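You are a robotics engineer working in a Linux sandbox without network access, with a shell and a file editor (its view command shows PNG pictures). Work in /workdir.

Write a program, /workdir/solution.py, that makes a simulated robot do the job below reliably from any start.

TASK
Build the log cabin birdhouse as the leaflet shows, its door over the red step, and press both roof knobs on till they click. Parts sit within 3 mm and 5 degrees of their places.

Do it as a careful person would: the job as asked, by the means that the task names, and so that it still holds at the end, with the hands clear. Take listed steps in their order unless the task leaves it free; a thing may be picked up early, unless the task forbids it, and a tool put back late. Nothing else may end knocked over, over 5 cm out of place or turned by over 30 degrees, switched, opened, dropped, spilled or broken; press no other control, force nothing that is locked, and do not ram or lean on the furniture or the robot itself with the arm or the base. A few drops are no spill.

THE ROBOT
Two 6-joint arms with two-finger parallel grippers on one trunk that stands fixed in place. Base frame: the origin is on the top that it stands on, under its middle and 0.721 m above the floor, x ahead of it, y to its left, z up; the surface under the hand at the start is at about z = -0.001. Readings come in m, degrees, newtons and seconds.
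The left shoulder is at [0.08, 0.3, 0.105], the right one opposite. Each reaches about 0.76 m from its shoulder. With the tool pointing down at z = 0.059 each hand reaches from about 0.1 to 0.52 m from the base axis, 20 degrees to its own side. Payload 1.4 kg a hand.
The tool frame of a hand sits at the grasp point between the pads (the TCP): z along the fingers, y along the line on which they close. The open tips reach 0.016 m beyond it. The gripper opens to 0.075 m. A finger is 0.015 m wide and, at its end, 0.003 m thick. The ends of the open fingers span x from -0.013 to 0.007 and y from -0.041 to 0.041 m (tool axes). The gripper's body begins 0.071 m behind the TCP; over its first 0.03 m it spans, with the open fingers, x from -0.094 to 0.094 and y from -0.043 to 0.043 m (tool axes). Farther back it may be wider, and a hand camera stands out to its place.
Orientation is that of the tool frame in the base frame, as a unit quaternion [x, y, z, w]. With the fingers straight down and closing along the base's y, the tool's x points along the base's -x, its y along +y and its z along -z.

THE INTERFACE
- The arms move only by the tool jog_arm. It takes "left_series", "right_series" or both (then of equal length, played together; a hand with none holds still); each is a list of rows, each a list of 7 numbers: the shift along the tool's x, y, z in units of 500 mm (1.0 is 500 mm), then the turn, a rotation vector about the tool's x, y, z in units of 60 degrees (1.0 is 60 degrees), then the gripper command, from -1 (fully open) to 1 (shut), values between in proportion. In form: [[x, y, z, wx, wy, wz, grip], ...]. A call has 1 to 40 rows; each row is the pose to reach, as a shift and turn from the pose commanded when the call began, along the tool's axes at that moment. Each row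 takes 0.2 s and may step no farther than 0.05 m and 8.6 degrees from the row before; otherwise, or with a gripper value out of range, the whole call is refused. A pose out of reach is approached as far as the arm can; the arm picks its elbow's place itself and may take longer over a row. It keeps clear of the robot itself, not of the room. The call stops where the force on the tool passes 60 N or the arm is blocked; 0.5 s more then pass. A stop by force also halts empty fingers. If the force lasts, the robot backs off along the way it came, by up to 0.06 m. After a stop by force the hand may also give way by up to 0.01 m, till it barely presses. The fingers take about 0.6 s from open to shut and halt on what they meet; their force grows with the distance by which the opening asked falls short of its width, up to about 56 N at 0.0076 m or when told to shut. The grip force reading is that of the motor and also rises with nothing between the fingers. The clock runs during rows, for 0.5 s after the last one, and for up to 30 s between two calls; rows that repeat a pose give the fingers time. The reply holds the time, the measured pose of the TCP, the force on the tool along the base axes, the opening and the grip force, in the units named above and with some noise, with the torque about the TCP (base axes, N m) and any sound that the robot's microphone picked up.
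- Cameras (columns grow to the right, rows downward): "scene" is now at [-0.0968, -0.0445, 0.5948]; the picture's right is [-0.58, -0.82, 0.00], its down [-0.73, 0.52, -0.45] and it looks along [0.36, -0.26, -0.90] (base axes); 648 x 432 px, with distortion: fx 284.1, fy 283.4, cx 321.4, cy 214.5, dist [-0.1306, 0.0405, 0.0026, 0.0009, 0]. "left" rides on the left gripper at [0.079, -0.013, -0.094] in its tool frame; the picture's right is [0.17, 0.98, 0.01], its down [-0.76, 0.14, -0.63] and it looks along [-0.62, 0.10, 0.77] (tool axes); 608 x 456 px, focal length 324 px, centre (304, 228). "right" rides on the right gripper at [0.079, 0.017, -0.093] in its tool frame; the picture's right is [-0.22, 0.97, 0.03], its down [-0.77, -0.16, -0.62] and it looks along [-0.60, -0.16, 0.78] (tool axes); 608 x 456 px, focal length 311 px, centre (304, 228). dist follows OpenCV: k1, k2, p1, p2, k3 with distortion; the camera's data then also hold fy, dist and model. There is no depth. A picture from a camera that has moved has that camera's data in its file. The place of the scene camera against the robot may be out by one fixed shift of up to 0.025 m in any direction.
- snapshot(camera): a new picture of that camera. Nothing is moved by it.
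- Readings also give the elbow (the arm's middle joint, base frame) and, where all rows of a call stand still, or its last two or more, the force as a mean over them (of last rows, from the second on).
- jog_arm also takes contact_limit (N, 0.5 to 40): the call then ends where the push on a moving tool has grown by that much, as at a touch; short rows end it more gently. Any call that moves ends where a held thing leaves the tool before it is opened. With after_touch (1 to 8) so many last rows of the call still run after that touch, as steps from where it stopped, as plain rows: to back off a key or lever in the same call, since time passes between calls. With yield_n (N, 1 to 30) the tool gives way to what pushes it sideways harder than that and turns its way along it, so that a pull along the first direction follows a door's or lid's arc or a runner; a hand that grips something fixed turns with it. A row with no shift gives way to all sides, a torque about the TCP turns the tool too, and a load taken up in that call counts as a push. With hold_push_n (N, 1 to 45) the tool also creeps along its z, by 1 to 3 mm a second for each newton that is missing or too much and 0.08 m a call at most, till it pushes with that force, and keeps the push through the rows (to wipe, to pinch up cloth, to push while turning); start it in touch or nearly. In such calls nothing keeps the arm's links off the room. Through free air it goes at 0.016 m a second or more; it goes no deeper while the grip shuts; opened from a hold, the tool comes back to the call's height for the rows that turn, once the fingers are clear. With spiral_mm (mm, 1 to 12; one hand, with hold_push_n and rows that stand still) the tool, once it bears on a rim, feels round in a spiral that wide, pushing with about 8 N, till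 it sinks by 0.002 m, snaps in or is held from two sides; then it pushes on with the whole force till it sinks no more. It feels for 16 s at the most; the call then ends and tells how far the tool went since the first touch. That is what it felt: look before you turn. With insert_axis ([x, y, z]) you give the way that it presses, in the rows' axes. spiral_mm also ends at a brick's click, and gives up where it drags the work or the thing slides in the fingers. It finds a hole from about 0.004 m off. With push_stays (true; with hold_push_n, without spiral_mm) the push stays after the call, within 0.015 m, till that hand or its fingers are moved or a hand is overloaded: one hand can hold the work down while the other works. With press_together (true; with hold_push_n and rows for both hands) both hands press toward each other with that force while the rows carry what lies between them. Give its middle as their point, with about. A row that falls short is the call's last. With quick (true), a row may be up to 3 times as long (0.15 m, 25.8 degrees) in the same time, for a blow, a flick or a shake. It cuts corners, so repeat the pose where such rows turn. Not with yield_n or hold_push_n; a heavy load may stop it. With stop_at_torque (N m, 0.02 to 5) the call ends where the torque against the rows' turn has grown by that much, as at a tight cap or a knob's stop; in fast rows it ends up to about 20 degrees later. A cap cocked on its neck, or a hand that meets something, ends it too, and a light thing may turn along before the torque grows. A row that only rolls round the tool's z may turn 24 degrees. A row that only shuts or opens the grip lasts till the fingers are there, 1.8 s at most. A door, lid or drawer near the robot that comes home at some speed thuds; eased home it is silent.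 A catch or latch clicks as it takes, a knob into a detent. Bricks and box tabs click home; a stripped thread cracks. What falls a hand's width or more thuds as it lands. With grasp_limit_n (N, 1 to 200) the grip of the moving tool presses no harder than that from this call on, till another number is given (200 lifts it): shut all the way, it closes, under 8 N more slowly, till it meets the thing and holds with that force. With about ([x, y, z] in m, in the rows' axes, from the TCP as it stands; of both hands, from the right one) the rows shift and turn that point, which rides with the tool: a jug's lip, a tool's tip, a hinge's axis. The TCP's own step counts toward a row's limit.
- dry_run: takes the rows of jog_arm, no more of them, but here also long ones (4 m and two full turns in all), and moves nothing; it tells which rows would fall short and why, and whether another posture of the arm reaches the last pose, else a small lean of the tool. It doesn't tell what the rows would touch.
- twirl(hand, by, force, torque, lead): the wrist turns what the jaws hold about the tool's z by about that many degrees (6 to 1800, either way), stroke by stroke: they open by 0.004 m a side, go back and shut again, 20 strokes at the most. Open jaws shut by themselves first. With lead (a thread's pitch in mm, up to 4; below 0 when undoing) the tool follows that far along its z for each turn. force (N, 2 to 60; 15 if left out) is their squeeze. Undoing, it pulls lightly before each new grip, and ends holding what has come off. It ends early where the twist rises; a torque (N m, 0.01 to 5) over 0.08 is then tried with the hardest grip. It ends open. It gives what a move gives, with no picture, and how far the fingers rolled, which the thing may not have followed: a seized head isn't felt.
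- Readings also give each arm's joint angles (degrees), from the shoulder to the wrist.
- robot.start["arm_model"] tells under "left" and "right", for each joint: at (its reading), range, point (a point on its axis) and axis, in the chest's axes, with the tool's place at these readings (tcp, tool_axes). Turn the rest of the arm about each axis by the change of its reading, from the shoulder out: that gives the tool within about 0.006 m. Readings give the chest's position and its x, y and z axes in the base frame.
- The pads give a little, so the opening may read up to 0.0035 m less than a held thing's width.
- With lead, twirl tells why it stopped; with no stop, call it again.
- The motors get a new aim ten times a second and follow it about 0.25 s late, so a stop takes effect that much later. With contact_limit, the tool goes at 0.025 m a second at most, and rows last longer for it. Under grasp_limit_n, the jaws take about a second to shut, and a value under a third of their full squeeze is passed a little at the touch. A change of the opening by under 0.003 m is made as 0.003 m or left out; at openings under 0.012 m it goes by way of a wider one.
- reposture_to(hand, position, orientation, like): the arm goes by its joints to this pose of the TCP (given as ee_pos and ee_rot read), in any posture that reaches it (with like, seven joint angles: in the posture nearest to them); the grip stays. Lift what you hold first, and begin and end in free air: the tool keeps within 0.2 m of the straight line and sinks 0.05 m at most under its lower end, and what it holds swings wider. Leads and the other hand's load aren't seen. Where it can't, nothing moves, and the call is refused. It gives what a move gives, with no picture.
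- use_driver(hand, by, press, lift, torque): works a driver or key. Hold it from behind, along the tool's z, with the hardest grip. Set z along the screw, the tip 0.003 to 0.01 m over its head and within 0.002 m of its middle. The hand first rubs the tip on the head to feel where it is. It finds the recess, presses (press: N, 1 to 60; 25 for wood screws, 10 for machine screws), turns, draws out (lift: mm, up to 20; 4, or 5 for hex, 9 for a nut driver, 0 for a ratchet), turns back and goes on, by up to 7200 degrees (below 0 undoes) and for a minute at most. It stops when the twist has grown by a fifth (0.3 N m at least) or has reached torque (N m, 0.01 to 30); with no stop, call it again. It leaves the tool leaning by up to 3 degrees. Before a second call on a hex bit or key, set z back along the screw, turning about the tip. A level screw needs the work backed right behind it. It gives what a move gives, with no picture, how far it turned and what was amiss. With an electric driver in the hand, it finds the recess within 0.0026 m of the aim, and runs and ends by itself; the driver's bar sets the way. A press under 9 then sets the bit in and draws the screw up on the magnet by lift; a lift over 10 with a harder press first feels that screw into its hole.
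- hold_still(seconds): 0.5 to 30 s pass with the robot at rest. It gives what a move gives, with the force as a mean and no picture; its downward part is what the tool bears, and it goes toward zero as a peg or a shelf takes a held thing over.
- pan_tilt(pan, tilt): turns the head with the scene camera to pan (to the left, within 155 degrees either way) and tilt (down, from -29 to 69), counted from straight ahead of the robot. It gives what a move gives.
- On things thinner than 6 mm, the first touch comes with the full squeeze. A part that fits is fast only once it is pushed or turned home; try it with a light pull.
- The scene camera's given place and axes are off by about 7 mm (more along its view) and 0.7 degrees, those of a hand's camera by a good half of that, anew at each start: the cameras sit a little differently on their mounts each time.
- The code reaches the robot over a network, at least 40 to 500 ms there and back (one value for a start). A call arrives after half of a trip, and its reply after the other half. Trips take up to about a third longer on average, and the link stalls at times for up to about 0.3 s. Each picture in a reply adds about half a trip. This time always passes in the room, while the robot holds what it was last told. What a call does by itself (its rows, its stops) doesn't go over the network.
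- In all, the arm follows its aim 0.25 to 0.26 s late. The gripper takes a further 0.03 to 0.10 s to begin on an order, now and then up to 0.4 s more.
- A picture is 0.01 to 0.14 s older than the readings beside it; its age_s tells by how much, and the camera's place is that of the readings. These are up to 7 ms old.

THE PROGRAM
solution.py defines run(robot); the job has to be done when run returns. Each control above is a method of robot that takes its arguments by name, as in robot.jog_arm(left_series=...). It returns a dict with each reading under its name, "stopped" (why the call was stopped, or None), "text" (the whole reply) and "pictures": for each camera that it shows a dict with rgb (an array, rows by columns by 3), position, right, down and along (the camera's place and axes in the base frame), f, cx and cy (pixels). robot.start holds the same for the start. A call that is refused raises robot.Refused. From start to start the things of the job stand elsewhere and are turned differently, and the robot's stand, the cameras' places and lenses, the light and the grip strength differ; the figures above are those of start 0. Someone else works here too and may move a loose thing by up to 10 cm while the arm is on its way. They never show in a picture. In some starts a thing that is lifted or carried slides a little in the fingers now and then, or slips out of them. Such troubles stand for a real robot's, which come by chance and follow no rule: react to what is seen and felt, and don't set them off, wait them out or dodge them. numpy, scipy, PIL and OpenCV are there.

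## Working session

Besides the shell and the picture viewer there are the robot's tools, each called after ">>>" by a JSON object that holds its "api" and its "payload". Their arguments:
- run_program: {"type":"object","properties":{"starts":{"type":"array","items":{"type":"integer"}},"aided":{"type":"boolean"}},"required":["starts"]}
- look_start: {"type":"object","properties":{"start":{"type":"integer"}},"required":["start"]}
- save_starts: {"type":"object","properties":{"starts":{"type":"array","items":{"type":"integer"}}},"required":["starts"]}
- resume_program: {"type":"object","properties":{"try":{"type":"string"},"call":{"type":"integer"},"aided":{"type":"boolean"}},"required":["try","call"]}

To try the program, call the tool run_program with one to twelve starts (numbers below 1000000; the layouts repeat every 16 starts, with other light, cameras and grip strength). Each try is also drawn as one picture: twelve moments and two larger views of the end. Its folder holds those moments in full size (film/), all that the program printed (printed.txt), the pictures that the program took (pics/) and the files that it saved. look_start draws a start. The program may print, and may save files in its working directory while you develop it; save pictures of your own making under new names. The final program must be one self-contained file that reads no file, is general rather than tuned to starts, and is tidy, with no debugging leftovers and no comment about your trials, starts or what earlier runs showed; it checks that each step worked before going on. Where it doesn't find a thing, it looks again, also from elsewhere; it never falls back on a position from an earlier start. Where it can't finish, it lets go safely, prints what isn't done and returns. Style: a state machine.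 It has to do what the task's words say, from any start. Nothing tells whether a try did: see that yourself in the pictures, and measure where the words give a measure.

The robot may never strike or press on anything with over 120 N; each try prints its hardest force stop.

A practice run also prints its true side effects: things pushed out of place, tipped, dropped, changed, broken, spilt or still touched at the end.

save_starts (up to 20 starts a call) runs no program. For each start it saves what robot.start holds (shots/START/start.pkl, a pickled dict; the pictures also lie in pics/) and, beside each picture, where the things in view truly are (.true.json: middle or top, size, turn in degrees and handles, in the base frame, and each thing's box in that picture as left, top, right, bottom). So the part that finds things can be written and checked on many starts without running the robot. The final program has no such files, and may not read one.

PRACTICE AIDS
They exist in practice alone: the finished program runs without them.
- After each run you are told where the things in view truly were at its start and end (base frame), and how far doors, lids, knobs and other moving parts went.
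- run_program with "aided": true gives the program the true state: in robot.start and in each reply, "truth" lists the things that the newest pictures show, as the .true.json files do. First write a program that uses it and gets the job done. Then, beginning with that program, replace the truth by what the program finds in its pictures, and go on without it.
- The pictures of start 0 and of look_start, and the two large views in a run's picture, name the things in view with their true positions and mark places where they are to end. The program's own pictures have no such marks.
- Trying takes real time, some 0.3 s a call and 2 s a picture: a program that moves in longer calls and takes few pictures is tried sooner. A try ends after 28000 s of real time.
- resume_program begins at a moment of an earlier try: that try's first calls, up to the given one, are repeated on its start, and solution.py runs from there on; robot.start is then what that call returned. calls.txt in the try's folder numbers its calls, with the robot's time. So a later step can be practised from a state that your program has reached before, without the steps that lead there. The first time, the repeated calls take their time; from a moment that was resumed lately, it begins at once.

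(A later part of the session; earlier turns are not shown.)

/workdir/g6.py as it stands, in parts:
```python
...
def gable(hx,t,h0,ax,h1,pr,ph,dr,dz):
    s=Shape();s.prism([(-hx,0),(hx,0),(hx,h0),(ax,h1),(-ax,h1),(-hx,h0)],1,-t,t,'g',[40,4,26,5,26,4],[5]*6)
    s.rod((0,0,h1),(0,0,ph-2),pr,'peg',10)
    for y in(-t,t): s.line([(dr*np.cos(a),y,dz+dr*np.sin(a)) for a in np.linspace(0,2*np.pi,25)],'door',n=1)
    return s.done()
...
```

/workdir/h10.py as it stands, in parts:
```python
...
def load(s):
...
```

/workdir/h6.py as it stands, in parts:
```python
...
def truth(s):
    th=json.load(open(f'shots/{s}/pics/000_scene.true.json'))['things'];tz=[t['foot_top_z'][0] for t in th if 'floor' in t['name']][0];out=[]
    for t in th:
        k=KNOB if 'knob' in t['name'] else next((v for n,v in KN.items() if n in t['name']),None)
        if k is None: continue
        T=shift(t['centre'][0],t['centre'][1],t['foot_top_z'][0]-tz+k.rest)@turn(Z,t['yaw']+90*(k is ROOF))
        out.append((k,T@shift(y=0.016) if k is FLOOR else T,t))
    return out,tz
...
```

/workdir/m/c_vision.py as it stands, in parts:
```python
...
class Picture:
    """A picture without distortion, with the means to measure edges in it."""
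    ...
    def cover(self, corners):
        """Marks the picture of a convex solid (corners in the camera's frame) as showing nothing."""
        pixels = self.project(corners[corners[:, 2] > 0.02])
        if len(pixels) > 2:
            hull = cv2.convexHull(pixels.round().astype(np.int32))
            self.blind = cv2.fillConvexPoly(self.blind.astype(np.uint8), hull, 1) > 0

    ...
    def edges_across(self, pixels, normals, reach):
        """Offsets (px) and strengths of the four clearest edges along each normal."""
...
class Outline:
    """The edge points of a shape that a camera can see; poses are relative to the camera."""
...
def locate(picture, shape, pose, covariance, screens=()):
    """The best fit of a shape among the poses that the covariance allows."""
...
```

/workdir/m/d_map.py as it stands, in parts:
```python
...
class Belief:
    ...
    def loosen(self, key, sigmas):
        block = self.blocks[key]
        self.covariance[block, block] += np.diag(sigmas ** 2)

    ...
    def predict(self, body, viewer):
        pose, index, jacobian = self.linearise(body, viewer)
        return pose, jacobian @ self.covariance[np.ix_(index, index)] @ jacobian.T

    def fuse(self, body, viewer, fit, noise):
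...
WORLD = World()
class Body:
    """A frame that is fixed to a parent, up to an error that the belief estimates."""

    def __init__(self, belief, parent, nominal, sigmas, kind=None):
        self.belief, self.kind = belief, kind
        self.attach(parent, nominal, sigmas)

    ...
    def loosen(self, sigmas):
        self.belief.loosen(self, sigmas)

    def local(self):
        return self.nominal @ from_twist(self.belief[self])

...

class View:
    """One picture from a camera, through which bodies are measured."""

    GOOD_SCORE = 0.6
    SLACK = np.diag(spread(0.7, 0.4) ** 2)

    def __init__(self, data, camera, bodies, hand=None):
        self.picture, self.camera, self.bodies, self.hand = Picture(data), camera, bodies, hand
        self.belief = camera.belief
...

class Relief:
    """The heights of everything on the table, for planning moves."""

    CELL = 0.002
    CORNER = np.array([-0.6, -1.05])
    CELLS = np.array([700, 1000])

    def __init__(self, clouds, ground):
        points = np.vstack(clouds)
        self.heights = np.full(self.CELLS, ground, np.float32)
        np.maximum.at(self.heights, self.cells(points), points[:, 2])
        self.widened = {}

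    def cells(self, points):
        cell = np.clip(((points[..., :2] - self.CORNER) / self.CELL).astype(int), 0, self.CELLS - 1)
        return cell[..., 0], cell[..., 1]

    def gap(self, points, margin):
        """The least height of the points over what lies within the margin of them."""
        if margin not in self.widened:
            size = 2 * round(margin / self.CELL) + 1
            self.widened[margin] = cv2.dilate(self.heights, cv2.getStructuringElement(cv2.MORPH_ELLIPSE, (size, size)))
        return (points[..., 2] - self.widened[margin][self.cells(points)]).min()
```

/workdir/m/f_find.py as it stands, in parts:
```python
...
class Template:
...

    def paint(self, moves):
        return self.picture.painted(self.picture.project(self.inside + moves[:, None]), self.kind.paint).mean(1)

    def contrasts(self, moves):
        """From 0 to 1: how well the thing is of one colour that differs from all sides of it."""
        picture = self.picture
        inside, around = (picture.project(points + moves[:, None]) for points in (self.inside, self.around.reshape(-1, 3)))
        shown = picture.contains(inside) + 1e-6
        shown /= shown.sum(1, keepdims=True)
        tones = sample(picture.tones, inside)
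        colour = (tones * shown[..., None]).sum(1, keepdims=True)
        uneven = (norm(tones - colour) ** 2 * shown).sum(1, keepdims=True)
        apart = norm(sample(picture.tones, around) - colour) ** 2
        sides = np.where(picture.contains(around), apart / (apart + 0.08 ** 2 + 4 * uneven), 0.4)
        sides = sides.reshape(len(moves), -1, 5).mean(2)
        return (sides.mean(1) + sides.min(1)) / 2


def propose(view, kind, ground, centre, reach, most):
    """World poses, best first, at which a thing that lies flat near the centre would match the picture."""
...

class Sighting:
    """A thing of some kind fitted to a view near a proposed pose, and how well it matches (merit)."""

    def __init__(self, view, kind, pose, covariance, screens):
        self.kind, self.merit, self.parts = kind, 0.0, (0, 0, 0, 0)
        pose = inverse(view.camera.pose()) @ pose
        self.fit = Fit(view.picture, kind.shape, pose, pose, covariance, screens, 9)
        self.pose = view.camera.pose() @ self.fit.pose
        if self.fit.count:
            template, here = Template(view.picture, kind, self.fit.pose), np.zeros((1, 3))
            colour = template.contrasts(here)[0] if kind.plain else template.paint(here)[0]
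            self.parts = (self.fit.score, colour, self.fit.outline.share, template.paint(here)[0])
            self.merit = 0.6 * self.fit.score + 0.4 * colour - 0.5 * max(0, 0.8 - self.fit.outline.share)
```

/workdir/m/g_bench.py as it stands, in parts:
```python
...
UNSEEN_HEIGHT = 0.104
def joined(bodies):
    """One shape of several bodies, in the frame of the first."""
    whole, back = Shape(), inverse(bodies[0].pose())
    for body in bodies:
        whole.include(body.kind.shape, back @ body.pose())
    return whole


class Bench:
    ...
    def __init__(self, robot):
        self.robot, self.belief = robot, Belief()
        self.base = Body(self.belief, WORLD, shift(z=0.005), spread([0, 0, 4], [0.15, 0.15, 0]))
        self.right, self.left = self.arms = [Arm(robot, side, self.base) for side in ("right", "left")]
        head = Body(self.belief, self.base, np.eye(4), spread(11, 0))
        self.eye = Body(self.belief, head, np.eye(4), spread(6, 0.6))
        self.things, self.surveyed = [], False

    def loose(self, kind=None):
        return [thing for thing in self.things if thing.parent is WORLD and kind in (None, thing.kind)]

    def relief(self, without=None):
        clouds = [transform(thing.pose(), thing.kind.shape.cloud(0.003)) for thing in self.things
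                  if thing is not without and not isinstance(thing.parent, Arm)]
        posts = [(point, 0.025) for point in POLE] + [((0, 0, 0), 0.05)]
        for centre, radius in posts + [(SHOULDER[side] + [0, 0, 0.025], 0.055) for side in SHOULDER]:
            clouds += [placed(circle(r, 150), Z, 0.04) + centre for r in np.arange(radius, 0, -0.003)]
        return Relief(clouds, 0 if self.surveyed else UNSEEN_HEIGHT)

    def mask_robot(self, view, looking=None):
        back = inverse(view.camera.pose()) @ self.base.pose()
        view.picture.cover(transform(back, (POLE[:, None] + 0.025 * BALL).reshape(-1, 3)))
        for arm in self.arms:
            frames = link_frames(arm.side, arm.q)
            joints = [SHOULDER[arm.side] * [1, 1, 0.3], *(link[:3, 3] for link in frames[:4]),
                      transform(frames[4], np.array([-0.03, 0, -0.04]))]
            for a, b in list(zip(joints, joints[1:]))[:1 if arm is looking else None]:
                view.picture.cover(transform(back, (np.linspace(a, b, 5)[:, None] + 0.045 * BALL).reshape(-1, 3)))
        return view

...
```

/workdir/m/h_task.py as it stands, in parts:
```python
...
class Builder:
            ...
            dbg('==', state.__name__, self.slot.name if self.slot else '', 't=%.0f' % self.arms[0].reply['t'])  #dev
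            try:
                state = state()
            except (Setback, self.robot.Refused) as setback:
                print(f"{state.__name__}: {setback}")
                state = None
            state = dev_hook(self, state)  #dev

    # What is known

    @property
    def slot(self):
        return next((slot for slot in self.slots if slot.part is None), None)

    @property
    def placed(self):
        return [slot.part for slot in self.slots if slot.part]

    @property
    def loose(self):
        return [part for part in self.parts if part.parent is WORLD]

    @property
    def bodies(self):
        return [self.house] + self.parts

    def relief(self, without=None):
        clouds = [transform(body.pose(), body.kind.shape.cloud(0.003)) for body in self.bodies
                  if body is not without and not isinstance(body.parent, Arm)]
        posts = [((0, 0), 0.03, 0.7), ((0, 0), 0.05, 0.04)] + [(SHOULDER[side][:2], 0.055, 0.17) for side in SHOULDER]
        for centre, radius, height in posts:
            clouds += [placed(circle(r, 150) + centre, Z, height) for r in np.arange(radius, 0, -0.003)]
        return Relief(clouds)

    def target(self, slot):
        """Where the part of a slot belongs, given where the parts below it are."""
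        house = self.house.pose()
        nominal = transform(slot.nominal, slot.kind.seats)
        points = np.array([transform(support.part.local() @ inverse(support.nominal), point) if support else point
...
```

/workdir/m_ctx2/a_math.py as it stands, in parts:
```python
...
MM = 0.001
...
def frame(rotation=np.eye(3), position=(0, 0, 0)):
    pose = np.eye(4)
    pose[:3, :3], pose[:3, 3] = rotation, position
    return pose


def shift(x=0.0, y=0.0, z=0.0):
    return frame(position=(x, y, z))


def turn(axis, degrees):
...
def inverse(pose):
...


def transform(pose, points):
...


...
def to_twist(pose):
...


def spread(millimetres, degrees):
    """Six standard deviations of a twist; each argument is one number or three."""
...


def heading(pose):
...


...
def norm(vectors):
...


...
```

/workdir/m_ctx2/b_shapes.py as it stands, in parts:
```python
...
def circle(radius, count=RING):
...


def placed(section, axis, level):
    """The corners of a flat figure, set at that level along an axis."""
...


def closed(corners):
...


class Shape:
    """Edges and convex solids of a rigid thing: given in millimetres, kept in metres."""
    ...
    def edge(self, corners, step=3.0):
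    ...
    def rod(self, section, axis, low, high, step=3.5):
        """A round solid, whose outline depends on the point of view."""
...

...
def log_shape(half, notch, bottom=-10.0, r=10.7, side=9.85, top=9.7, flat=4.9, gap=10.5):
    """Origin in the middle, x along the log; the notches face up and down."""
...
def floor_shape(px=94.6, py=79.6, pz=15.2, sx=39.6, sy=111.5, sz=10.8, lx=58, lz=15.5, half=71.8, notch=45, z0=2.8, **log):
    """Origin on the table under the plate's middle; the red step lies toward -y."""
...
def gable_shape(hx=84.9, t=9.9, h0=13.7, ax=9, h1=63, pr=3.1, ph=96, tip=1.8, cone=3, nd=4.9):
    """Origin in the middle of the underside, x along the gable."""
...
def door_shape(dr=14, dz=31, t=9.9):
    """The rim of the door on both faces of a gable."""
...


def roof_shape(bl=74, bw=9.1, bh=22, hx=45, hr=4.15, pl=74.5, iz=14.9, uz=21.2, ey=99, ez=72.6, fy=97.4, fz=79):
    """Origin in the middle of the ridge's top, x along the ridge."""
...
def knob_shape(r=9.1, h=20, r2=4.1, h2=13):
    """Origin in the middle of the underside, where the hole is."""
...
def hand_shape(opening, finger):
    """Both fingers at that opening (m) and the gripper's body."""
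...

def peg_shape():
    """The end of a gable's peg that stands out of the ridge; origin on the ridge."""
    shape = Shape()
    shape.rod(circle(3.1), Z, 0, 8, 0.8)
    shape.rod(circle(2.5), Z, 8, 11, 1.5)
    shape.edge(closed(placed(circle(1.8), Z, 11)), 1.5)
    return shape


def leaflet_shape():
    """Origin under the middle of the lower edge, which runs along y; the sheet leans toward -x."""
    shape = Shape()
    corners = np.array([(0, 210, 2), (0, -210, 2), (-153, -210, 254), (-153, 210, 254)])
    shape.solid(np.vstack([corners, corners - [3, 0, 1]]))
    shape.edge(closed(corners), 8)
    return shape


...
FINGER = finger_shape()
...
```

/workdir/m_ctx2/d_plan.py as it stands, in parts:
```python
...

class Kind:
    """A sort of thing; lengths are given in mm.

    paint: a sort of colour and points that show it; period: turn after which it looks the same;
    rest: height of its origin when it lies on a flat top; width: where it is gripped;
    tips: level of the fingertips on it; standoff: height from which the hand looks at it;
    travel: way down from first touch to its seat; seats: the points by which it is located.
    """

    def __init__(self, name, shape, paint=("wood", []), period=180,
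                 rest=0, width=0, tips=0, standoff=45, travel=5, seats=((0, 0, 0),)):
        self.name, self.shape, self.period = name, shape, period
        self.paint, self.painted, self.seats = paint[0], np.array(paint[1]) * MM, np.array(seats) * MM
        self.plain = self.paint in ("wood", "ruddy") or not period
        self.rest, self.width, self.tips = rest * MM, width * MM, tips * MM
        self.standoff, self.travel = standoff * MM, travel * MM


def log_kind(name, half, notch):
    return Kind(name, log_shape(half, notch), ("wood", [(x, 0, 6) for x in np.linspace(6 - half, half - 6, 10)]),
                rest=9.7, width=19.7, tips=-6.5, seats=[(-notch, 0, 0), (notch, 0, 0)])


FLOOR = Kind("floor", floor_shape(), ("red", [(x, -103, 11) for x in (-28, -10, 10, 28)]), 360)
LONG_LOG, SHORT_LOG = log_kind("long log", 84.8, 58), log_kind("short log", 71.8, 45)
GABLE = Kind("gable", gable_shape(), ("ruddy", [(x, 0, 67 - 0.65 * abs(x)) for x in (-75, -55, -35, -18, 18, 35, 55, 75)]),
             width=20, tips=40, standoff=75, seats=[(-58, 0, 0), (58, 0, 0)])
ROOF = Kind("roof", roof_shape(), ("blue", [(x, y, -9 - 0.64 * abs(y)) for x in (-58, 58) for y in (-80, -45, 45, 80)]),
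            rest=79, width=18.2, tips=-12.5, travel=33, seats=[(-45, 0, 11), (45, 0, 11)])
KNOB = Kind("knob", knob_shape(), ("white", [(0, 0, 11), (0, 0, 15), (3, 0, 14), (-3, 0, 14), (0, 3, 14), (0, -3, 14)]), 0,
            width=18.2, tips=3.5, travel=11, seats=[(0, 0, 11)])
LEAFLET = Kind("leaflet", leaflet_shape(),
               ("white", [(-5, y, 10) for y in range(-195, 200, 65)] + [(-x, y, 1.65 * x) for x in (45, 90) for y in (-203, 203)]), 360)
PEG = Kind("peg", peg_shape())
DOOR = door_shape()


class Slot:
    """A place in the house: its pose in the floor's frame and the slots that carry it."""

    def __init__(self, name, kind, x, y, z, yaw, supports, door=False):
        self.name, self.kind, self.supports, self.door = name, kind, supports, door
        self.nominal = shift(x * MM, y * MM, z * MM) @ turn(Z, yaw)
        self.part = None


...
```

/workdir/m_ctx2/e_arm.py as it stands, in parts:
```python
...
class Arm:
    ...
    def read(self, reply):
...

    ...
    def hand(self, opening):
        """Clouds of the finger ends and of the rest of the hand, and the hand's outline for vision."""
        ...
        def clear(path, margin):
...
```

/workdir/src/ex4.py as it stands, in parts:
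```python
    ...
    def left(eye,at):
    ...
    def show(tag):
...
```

```bash
cd /workdir && python - <<'E'
p='/workdir/m/f_find.py';s=open(p).read()
s=s[:s.index('\n\nclass Sighting')]
a=s.index('    def paint(self');b=s.index('    def contrasts');s=s[:a]+s[b:]
open(p,'w').write(s)

p='/workdir/m/d_map.py';s=open(p).read()
a=s.index('class View:');b=s.index('class Relief:')
s=s[:a]+'''class Thing(Body):
    """A body that can be seen."""

    def __init__(self, belief, kind, pose, sigmas):
        super().__init__(belief, WORLD, pose, sigmas)
        self.kind, self.door_marks, self.failures = kind, [], []

    def cloud(self, spacing):
        return transform(self.pose(), self.kind.shape.cloud(spacing))


class View:
    """One picture from a camera, through which things are measured."""

    SLACK = np.diag(spread(0.7, 0.4) ** 2)

    def __init__(self, data, camera, things, hand=None):
        self.picture, self.camera, self.things, self.hand = Picture(data), camera, things, hand
        self.belief = camera.belief

    def relative(self, thing):
        return inverse(self.camera.pose()) @ thing.pose()

    def distance(self, thing):
        return norm(self.relative(thing)[:3, 3])

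    def screens(self, skip):
        """Shapes and poses of what may stand between the camera and the things to be skipped."""
        back, middle = inverse(self.camera.pose()), skip[0].position()
        screens = [(thing.kind.shape, back @ thing.pose()) for thing in self.things
                   if thing not in skip and norm(thing.position() - middle) < 0.3]
        return screens + ([(self.hand, inverse(self.camera.local()))] if self.hand else [])

    def share(self, thing):
        """How much of a thing's outline should be in sight."""
        return Outline(self.picture, thing.kind.shape, self.relative(thing), self.screens([thing])).share

    def measure(self, thing, shape=None, screens=None, floor=spread(0.12, 0.12), stretch=0.003):
        """Fits a thing and updates the belief; None if the picture doesn't show it there."""
        pose, covariance = self.belief.predict(thing, self.camera)
        screens = self.screens([thing]) if screens is None else screens
        fit = locate(self.picture, shape or thing.kind.shape, pose, 1.5 * covariance + self.SLACK, screens)
        trace_fit(self, thing, shape or thing.kind.shape, pose, covariance, fit, screens)  #dev
        if fit.score < 0.6 or fit.match < 0.33:
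            return None
        self.accept(thing, fit, floor, stretch)
        return fit

    def accept(self, thing, fit, floor=spread(0.12, 0.12), stretch=0.003):
        """Takes a fit in, allowing for an error (floor) and for one along the line of sight (stretch)."""
        pose, covariance = self.belief.predict(thing, self.camera)
        change = to_twist(inverse(pose) @ fit.pose)
        ray = np.r_[inverse(fit.pose)[:3, 3] * stretch, 0, 0, 0]
        noise = np.diag(floor ** 2) + np.outer(ray, ray)
        scatter = np.linalg.inv(fit.information + np.linalg.inv(self.SLACK))
        if change @ np.linalg.solve(covariance + noise + scatter, change) > 25:
            dbg('   surprise', name_of(thing), change * U)  #dev
            thing.loosen(np.abs(change) * [1, 1, thing.parent is not WORLD, 1, 1, 1])
        self.belief.fuse(thing, self.camera, fit, noise)


'''+s[b:]
s=s.replace('''    def __init__(self, belief, parent, nominal, sigmas, kind=None):
        self.belief, self.kind = belief, kind
''','''    def __init__(self, belief, parent, nominal, sigmas):
        self.belief = belief
''')
open(p,'w').write(s)

p='/workdir/m/b_shapes.py';s=open(p).read()
a=s.index('def peg_shape');b=s.index('def leaflet_shape')
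s=s[:a]+'''def peg_shape():
    """The end of a gable's peg that stands out of the ridge, in the gable's frame."""
    shape = Shape()
    shape.rod(circle(3.1), Z, 85, 93, 0.8)
    shape.rod(circle(2.5), Z, 93, 96, 1.5)
    shape.edge(closed(placed(circle(1.8), Z, 96)), 1.5)
    return shape


'''+s[b:]
open(p,'w').write(s)

p='/workdir/m/d_plan.py';s=open(p).read()
a=s.index('class Kind');b=s.index('class Slot')
s=s[:a]+'''class Kind:
    """A sort of thing; lengths are given in mm.

    paint, painted: its sort of colour and points that show it; period: turn after which it looks
    the same; rest: height of its origin when it lies on a flat top; width: where it is gripped;
    tips: level of the fingertips on it; offsets: where along it; standoff: height from which the
    hand looks at it; travel: way down from first touch to its seat; seats: points that locate it.
    """

    def __init__(self, name, count, shape, paint, painted, period=180, rest=0,
                 width=0, tips=0, offsets=(0,), standoff=45, travel=5, seats=((0, 0, 0),)):
        self.name, self.count, self.shape, self.paint, self.period = name, count, shape, paint, period
        self.painted, self.offsets, self.seats = (np.array(values) * MM for values in (painted, offsets, seats))
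        self.rest, self.width, self.tips, self.standoff, self.travel = np.array([rest, width, tips, standoff, travel]) * MM
        self.plain = paint in ("wood", "ruddy") or not period
        self.height = self.rest + shape.points[:, 2].max()


def log_kind(name, half, notch):
    return Kind(name, 6, log_shape(half, notch), "wood", [(x, 0, 6) for x in np.linspace(6 - half, half - 6, 10)],
                rest=9.7, width=19.7, tips=-6.5, offsets=(0, 10, 20), seats=[(-notch, 0, 0), (notch, 0, 0)])


FLOOR = Kind("floor", 1, floor_shape(), "red", [(x, -103, 11) for x in (-28, -10, 10, 28)], 360)
LONG_LOG, SHORT_LOG = LOGS = log_kind("long log", 84.8, 58), log_kind("short log", 71.8, 45)
GABLE = Kind("gable", 2, gable_shape(), "ruddy", [(x, 0, 67 - 0.65 * abs(x)) for x in (-75, -55, -35, -18, 18, 35, 55, 75)],
             width=20, tips=40, offsets=(12, 22), standoff=75, seats=[(-58, 0, 0), (58, 0, 0)])
ROOF = Kind("roof", 1, roof_shape(), "blue", [(x, y, -9 - 0.64 * abs(y)) for x in (-58, 58) for y in (-80, -45, 45, 80)],
            rest=79, width=18.2, tips=-12.5, offsets=(28, 14), travel=33, seats=[(-45, 0, 11), (45, 0, 11)])
KNOB = Kind("knob", 2, knob_shape(), "white", [(0, 0, 11), (0, 0, 15), (3, 0, 14), (-3, 0, 14), (0, 3, 14), (0, -3, 14)], 0,
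            width=18.2, tips=3.5, travel=11, seats=[(0, 0, 11)])
LEAFLET = Kind("leaflet", 1, leaflet_shape(), "white",
               [(-5, y, 10) for y in range(-195, 200, 65)] + [(-x, y, 1.65 * x) for x in (45, 90) for y in (-203, 203)], 360)
PARTS = (FLOOR, ROOF, GABLE, *LOGS, KNOB)
PEG, DOOR = peg_shape(), door_shape()


'''+s[b:]
open(p,'w').write(s)

p='/workdir/m/g_bench.py';s=open(p).read()
s=s.replace("self.things, self.surveyed = [], False","self.things, self.hints, self.surveyed = [], [], False")
s=s.replace("transform(thing.pose(), thing.kind.shape.cloud(0.003))","thing.cloud(0.003)")
a=s.index('    def loose(self');b=s.index('    def relief')
s=s[:a]+'''    # What is known

    @property
    def house(self):
        return next(iter(self.loose(FLOOR)), None)

    @property
    def mounted(self):
        return [thing for thing in self.things if isinstance(thing.parent, Thing)]

    def loose(self, *kinds):
        return [thing for thing in self.things if thing.parent is WORLD and thing.kind in kinds]

    def missing(self, kinds):
        return [kind for kind in kinds if sum(thing.kind is kind for thing in self.things) < kind.count]

    def forget(self, thing):
        """Strikes a thing off, and notes where to start looking for it."""
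        dbg('   forget', name_of(thing))  #dev
        self.things.remove(thing)
        self.hints.append((1.0, thing.kind, thing.position()))

'''+s[b:]
s=s.replace('''    def mask_robot(self, view, looking=None):
''','''    # Taking pictures

    def mask_robot(self, view, looking=None):
''')
s+='''
    # Reading pictures

    def measure_house(self, view):
        whole = [self.house] + self.mounted
        floor = spread(0.6, 0.3) if self.mounted else spread(0.12, 0.12)
        return view.measure(self.house, joined(whole), view.screens(whole), floor)

    def register(self, view, skip=None):
        """Measures the known things in a view, and forgets those that it clearly shows to be gone."""
        kinds = PARTS if view.hand else (FLOOR, ROOF, GABLE, KNOB)
        near = [thing for thing in self.loose(*kinds) if thing is not skip and view.distance(thing) < (0.5 if view.hand else 1)]
        shares = {thing: view.share(thing) for thing in near}
        shown = sorted((thing for thing in near if shares[thing] > 0.3), key=lambda thing: kinds.index(thing.kind))
        if len(shown) > 1 and np.sqrt(np.trace(self.belief.predict(shown[0], view.camera)[1][:3, :3])) > 0.012:
            whole = shown + self.mounted * (self.house in shown)
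            view.measure(shown[0], joined(whole), view.screens(whole), spread(3, 1))
        for thing in shown:
            fit = self.measure_house(view) if thing is self.house else view.measure(thing)
            if fit and thing.kind is GABLE:
                self.mark_door(view, thing, fit)
            elif not fit and shares[thing] > 0.75 and view.distance(thing) < 0.36 and thing is not self.house:
                self.forget(thing)

    def mark_door(self, view, gable, fit):
        """Notes how clearly a door's rim shows on a gable, if one of its faces is in sight."""
        eye = inverse(fit.pose)[:3, 3] - [0, 0, 0.03]
        rim = Outline(view.picture, DOOR, fit.pose, [(GABLE.shape, fit.pose)] + view.screens([gable]))
        if len(rim) > 20 and (abs(eye[1]) - 0.01) / norm(eye) ** 2 > 1:
            offsets, strengths = view.picture.edges_across(rim.pixels, rim.normals, 3)
            gable.door_marks.append((strengths ** 2 / (strengths ** 2 + 0.04 ** 2) * np.exp(-offsets ** 2 / 3)).max(1).mean())
            dbg('   door mark', name_of(gable), round(gable.door_marks[-1], 2))  #dev

    def sightings(self, view, kind):
        """Fits of a kind to what is not yet known in a view."""
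        picture, back, blind = view.picture, inverse(view.camera.pose()), view.picture.blind
        for hull in view.hand.hulls if view.hand else ():
            picture.cover(transform(inverse(view.camera.local()), hull.points))
        for thing in self.things:
            for hull in thing.kind.shape.hulls if thing.cloud(0.01)[:, 2].max() > kind.height - 0.005 else ():
                picture.cover(transform(back @ thing.pose(), hull.points))
        poses = propose(view, kind, 0.004, view.camera.position(), 0.4 if view.hand else 0.9, kind.count + 2)
        fits = [locate(picture, kind.shape, back @ pose, np.diag(spread([5, 4, 3], [1, 1, 2.5]) ** 2)) for pose in poses]
        picture.blind = blind
        dbg('     sightings', kind.name, [(round(f.merit * 100), *((view.camera.pose() @ f.pose)[:2, 3] * 1000).astype(int).tolist()) for f in fits if f.merit > .3])  #dev
        return [(fit, kind) for fit in fits if fit.merit > 0.36]

    def discover(self, view, sure=0.5):
        """Adds the missing things that a view clearly shows, and notes hints of those that it may show."""
        kinds = self.missing(PARTS if view.hand else (FLOOR, ROOF, LEAFLET, GABLE, KNOB))
        found = [sighting for kind in kinds for sighting in self.sightings(view, kind)]
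        for fit, kind in sorted(found, key=lambda sighting: -sighting[0].merit):
            pose = view.camera.pose() @ fit.pose
            if not self.missing([kind]) or self.taken(kind, pose):
                continue
            if fit.merit < sure or kind in LOGS and norm(fit.pose[:3, 3]) > 0.36:
                self.hints.append((fit.merit, kind, pose[:3, 3]))
                continue
            thing = Thing(self.belief, kind, *self.lying(kind, pose))
            self.things.append(thing)
            view.accept(thing, fit)
            dbg('   FOUND', name_of(thing), round(fit.merit, 2), 'z %.1f' % (thing.position()[2] * 1000 - kind.rest * 1000))  #dev

    @staticmethod
    def lying(kind, pose):
        """A first pose and its errors for a thing that lies on the table or on a tray."""
        ground, level, tilt = {FLOOR: (0, 0.1, 0.05), ROOF: (0.005, 4, 2), KNOB: (0.003, 3, 0.5)}.get(kind, (0.006, 2, 0.7))
        return shift(*pose[:2, 3], ground + kind.rest) @ turn(Z, heading(pose)), spread([40, 40, level], [tilt, tilt, 8])

    def taken(self, kind, pose):
        """Whether a thing at that pose would lie within the robot or a known thing."""
        points = transform(pose, kind.shape.cloud(0.005))
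        relief = self.relief(ground=0)
        return np.mean(relief.heights[relief.cells(points)] > np.maximum(points[:, 2], 0.008)) > 0.15

    def next_hint(self, kinds):
        """The likeliest place where a missing thing of those kinds may be; None if none is left."""
        self.hints.sort(key=lambda hint: hint[0])
        while self.hints:
            _, kind, position = self.hints.pop()
            known = any(norm((thing.position() - position)[:2]) < 0.02 for thing in self.things)
            if kind in self.missing(kinds) and not known:
                self.hints = [hint for hint in self.hints if norm(hint[2] - position) > 0.03]
                return position
        return None
'''
s=s.replace("def relief(self, without=None):","def relief(self, without=None, ground=None):")
s=s.replace("return Relief(clouds, 0 if self.surveyed else UNSEEN_HEIGHT)","return Relief(clouds, self.ground if ground is None else ground)")
s=s.replace("self.things, self.hints, self.surveyed = [], [], False","self.things, self.hints, self.ground = [], [], UNSEEN_HEIGHT")
open(p,'w').write(s)
E
cat > h17.py <<'E'
# offline replay of the survey
__name__='x';exec(open('h10.py').read())
LN=[]
def dbg(*a,**k):LN.append(' '.join(map(str,a)))
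def name_of(b):return b.kind.name[:5]+'@%d,%d'%tuple(b.position()[:2]*1000) if hasattr(b,'kind') else ''
def trace_fit(v,t,sh,p,c,f,sc):dbg('   fit',name_of(t),'%d/%d'%(f.score*100,f.match*100))
for s in map(int,sys.argv[1:]):
    b,L,view,r=load(s);tr,tz=truth(s);t0=time.time();LN.clear()
    for arm in b.arms:
        View(r['pictures'][arm.side],arm.camera,[]).measure(Body(b.belief,arm,np.eye(4),spread(.2,.1)),hand_shape(arm.opening,FINGER),[],spread(.4,.8),.012)
    g=lambda c,t:[e for e in L if e['cam']==c and e['tag']==t][0]
    for e in [g('scene','l'),g('scene','r')]+[g('right',(a,.25)) for a in(4,32,-24,60,-52,-80,-108)]+[g('left',(a,.25)) for a in(50,25,75)]:
        dbg('==',e['cam'],e['tag']);v=view(e);b.register(v);b.discover(v)
        if e['tag']=='r': sc=[x.kind.name[:2] for x in b.things]
    bad=[]
    for x in b.things:
        if x.kind in(KNOB,LEAFLET): continue
        d=min([norm(T[:2,3]-x.position()[:2]) for k,T,_ in tr if k is x.kind])
        if d>.012: bad.append(name_of(x)+'!%d'%(d*1000))
    print(s,'%.0fs'%(time.time()-t0),'scene:',*sc,'| missing',[(k.name,k.count-len(b.loose(k))) for k in b.missing(PARTS+(LEAFLET,))],'bad',bad,'forgot',sum('forget' in l for l in LN),'hints',len(b.hints),'door',[np.array(x.door_marks) for x in b.loose(GABLE)],flush=True)
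    open(f'v/sv{s}.txt','w').write('\n'.join(LN))
E
export OMP_NUM_THREADS=1 OPENBLAS_NUM_THREADS=1; (python h17.py 16 17 18 19 20 21 & python h17.py 22 24 25 27 29 30; wait) 2>&1 | tr -d "'" | sed 's/array//g' | tail -20
```

```text
22 58s scene: fl ga ga kn ro | missing [(long log, 5), (short log, 1), (knob, 1), (leaflet, 1)] bad [] forgot 0 hints 32 door [([0.35, 0.4 ]), ([], dtype=float64)]
16 70s scene: kn fl ga kn ro ga | missing [(long log, 2), (short log, 5), (leaflet, 1)] bad [] forgot 0 hints 45 door [([], dtype=float64), ([0.77, 0.88, 0.87])]
24 56s scene: kn fl ga ga ro | missing [(long log, 3), (leaflet, 1)] bad [] forgot 0 hints 33 door [([], dtype=float64), ([0.42])]
17 65s scene: ga ga fl ro | missing [(long log, 4), (short log, 2), (leaflet, 1)] bad [roof@-212,-598!12] forgot 0 hints 23 door [([0.82, 0.83]), ([0.19])]
25 62s scene: ga kn fl kn ro ga | missing [(long log, 2), (short log, 2), (leaflet, 1)] bad [] forgot 0 hints 28 door [([0.25, 0.28]), ([], dtype=float64)]
18 61s scene: fl ga ga ro | missing [(long log, 2), (short log, 5), (leaflet, 1)] bad [] forgot 0 hints 63 door [([0.85, 0.82]), ([], dtype=float64)]
27 64s scene: fl ga ga kn ro kn | missing [(long log, 5), (short log, 6), (leaflet, 1)] bad [floor@371,-261!19, gable@287,-2!13, roof@203,-584!25, long @414,-439!25] forgot 0 hints 56 door [([0.32, 0.2 ]), ([0.89, 0.84])]
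19 58s scene: ga fl ga kn | missing [(roof, 1), (long log, 5), (short log, 6), (leaflet, 1)] bad [long @367,-517!84] forgot 0 hints 62 door [([0.81, 0.76, 0.84]), ([0.31, 0.28])]
29 72s scene: kn ga ga fl ro | missing [(long log, 5), (short log, 6), (leaflet, 1)] bad [gable@349,-77!14, gable@273,-79!14, floor@382,-317!21, roof@23,-627!29, long @306,-559!27] forgot 0 hints 47 door [([0.77, 0.8 , 0.72, 0.77]), ([0.34, 0.22, 0.18])]
20 73s scene: ga kn ga ro | missing [(long log, 4), (short log, 3), (leaflet, 1)] bad [] forgot 0 hints 46 door [([0.3 , 0.18]), ([0.79, 0.82, 0.72])]
21 60s scene: fl ga ga ro | missing [(long log, 3), (short log, 3), (knob, 1), (leaflet, 1)] bad [floor@329,-216!12, roof@240,-615!16, long @380,-439!15, long @375,-388!14, long @366,64!447] forgot 0 hints 47 door [([0.36, 0.26]), ([0.87, 0.84, 0.84])]
30 74s scene: fl ga ga | missing [(long log, 5), (short log, 2), (knob, 2), (leaflet, 1)] bad [] forgot 0 hints 57 door [([0.31, 0.37]), ([], dtype=float64)]
```

```bash
cd /workdir && grep -h -E "sightings (knob|leaflet|floor|roof)" v/sv*.txt | grep -v '\[\]' | head -0; for s in 16 17 18 19 20 21 22 24 25 27 29 30; do echo $s $(awk '/== right/{exit} /sightings (knob|floor|roof)/{sub(/ *sightings /,"");print}' v/sv$s.txt | tr -d ','); done; grep -B8 "FOUND long @36" v/sv21.txt | cut -c1-220
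```

```text
16 floor [(52 253 -261)] roof [] knob [(57 27 94) (50 286 101)] roof [(69 32 -575)]
17 floor [] roof [] knob [(45 311 -99) (40 389 -111) (30 260 -180) (40 276 -320)] floor [(63 173 -494) (63 173 -494)] roof [(63 -205 -601) (61 -205 -602)] knob [(42 313 -95) (40 389 -108) (46 -359 -192) (32 383 -181)]
18 floor [(66 354 -258) (67 353 -258)] roof [] knob [(43 264 115) (46 311 154) (31 262 -1)] roof [(64 63 -625) (63 63 -625)] knob [(46 302 156) (45 255 117) (36 -580 -174) (37 -493 -213)]
19 floor [(57 324 -283) (59 323 -282) (39 331 -284)] roof [] knob [(52 310 120) (37 292 -95) (37 307 -72)] roof [] knob [(45 -239 -752) (37 -512 -192) (41 -452 -192)]
20 floor [] roof [] knob [(42 402 -86) (61 98 -158)] floor [(34 254 -446)] roof [(63 -120 -621) (64 -120 -619) (60 -120 -621)] knob [(40 392 -87) (34 -571 -164)]
21 floor [(61 341 -222) (50 342 -223)] roof [] knob [(43 310 172) (49 111 117) (40 368 64) (39 343 161)] roof [(81 259 -618) (76 255 -611) (77 256 -613)] knob [(45 304 175) (48 110 119) (38 -241 -401)]
22 floor [(66 249 -225) (67 248 -224) (66 249 -225)] roof [] knob [(52 17 127) (45 225 186)] roof [(51 148 -551)] knob [(31 -581 -164) (42 -306 -381) (30 -529 -304)]
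24 floor [(57 254 -244) (57 253 -244)] roof [] knob [(57 -64 -85) (46 204 135) (30 -262 -426)] roof [(65 115 -615) (67 115 -616)] knob [(49 191 141) (44 -350 -476) (35 -317 -790) (44 -476 -496)]
25 floor [(55 309 -274) (33 330 -275)] roof [] knob [(59 162 -6) (52 273 101) (38 -108 -335)] roof [(69 75 -590) (70 75 -589)]
27 floor [(65 363 -271) (68 362 -270) (64 363 -271)] roof [] knob [(53 287 166) (48 136 118) (47 -128 -62) (33 -11 48)] roof [(74 178 -585) (74 178 -584)] knob [(54 131 116) (42 -460 -198) (49 -556 -228) (39 -463 -260)]
29 floor [(58 405 -309) (55 402 -306) (58 405 -308)] roof [] knob [(65 203 -39) (44 400 71) (34 49 -3)] roof [(68 51 -628) (68 50 -627)] knob [(38 -265 -366) (46 -543 -123) (35 -191 -126) (35 -319 -651)]
30 floor [(62 321 -195) (63 320 -195)] roof [(33 341 -520) (47 335 -507)] knob [(48 -17 129) (48 245 179) (35 -258 -521)] roof [] knob [(49 232 173) (37 -399 -501)]
   door mark gable@212,45 0.36
   fit gable@282,58 84/82
   door mark gable@282,58 0.87
     sightings long log [(49, 407, 171), (50, 363, 66), (38, 401, 120), (41, 410, 221), (56, 398, 62)]
     sightings short log [(71, 393, 170), (62, 388, 120), (61, 398, 220), (72, 384, 63), (30, 405, 39)]
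     sightings knob [(35, 289, 172), (34, 458, 16)]
   FOUND short@393,170 0.71 z 6.7
   FOUND short@386,120 0.62 z 6.4
   FOUND long @365,65 0.5 z 8.0
```

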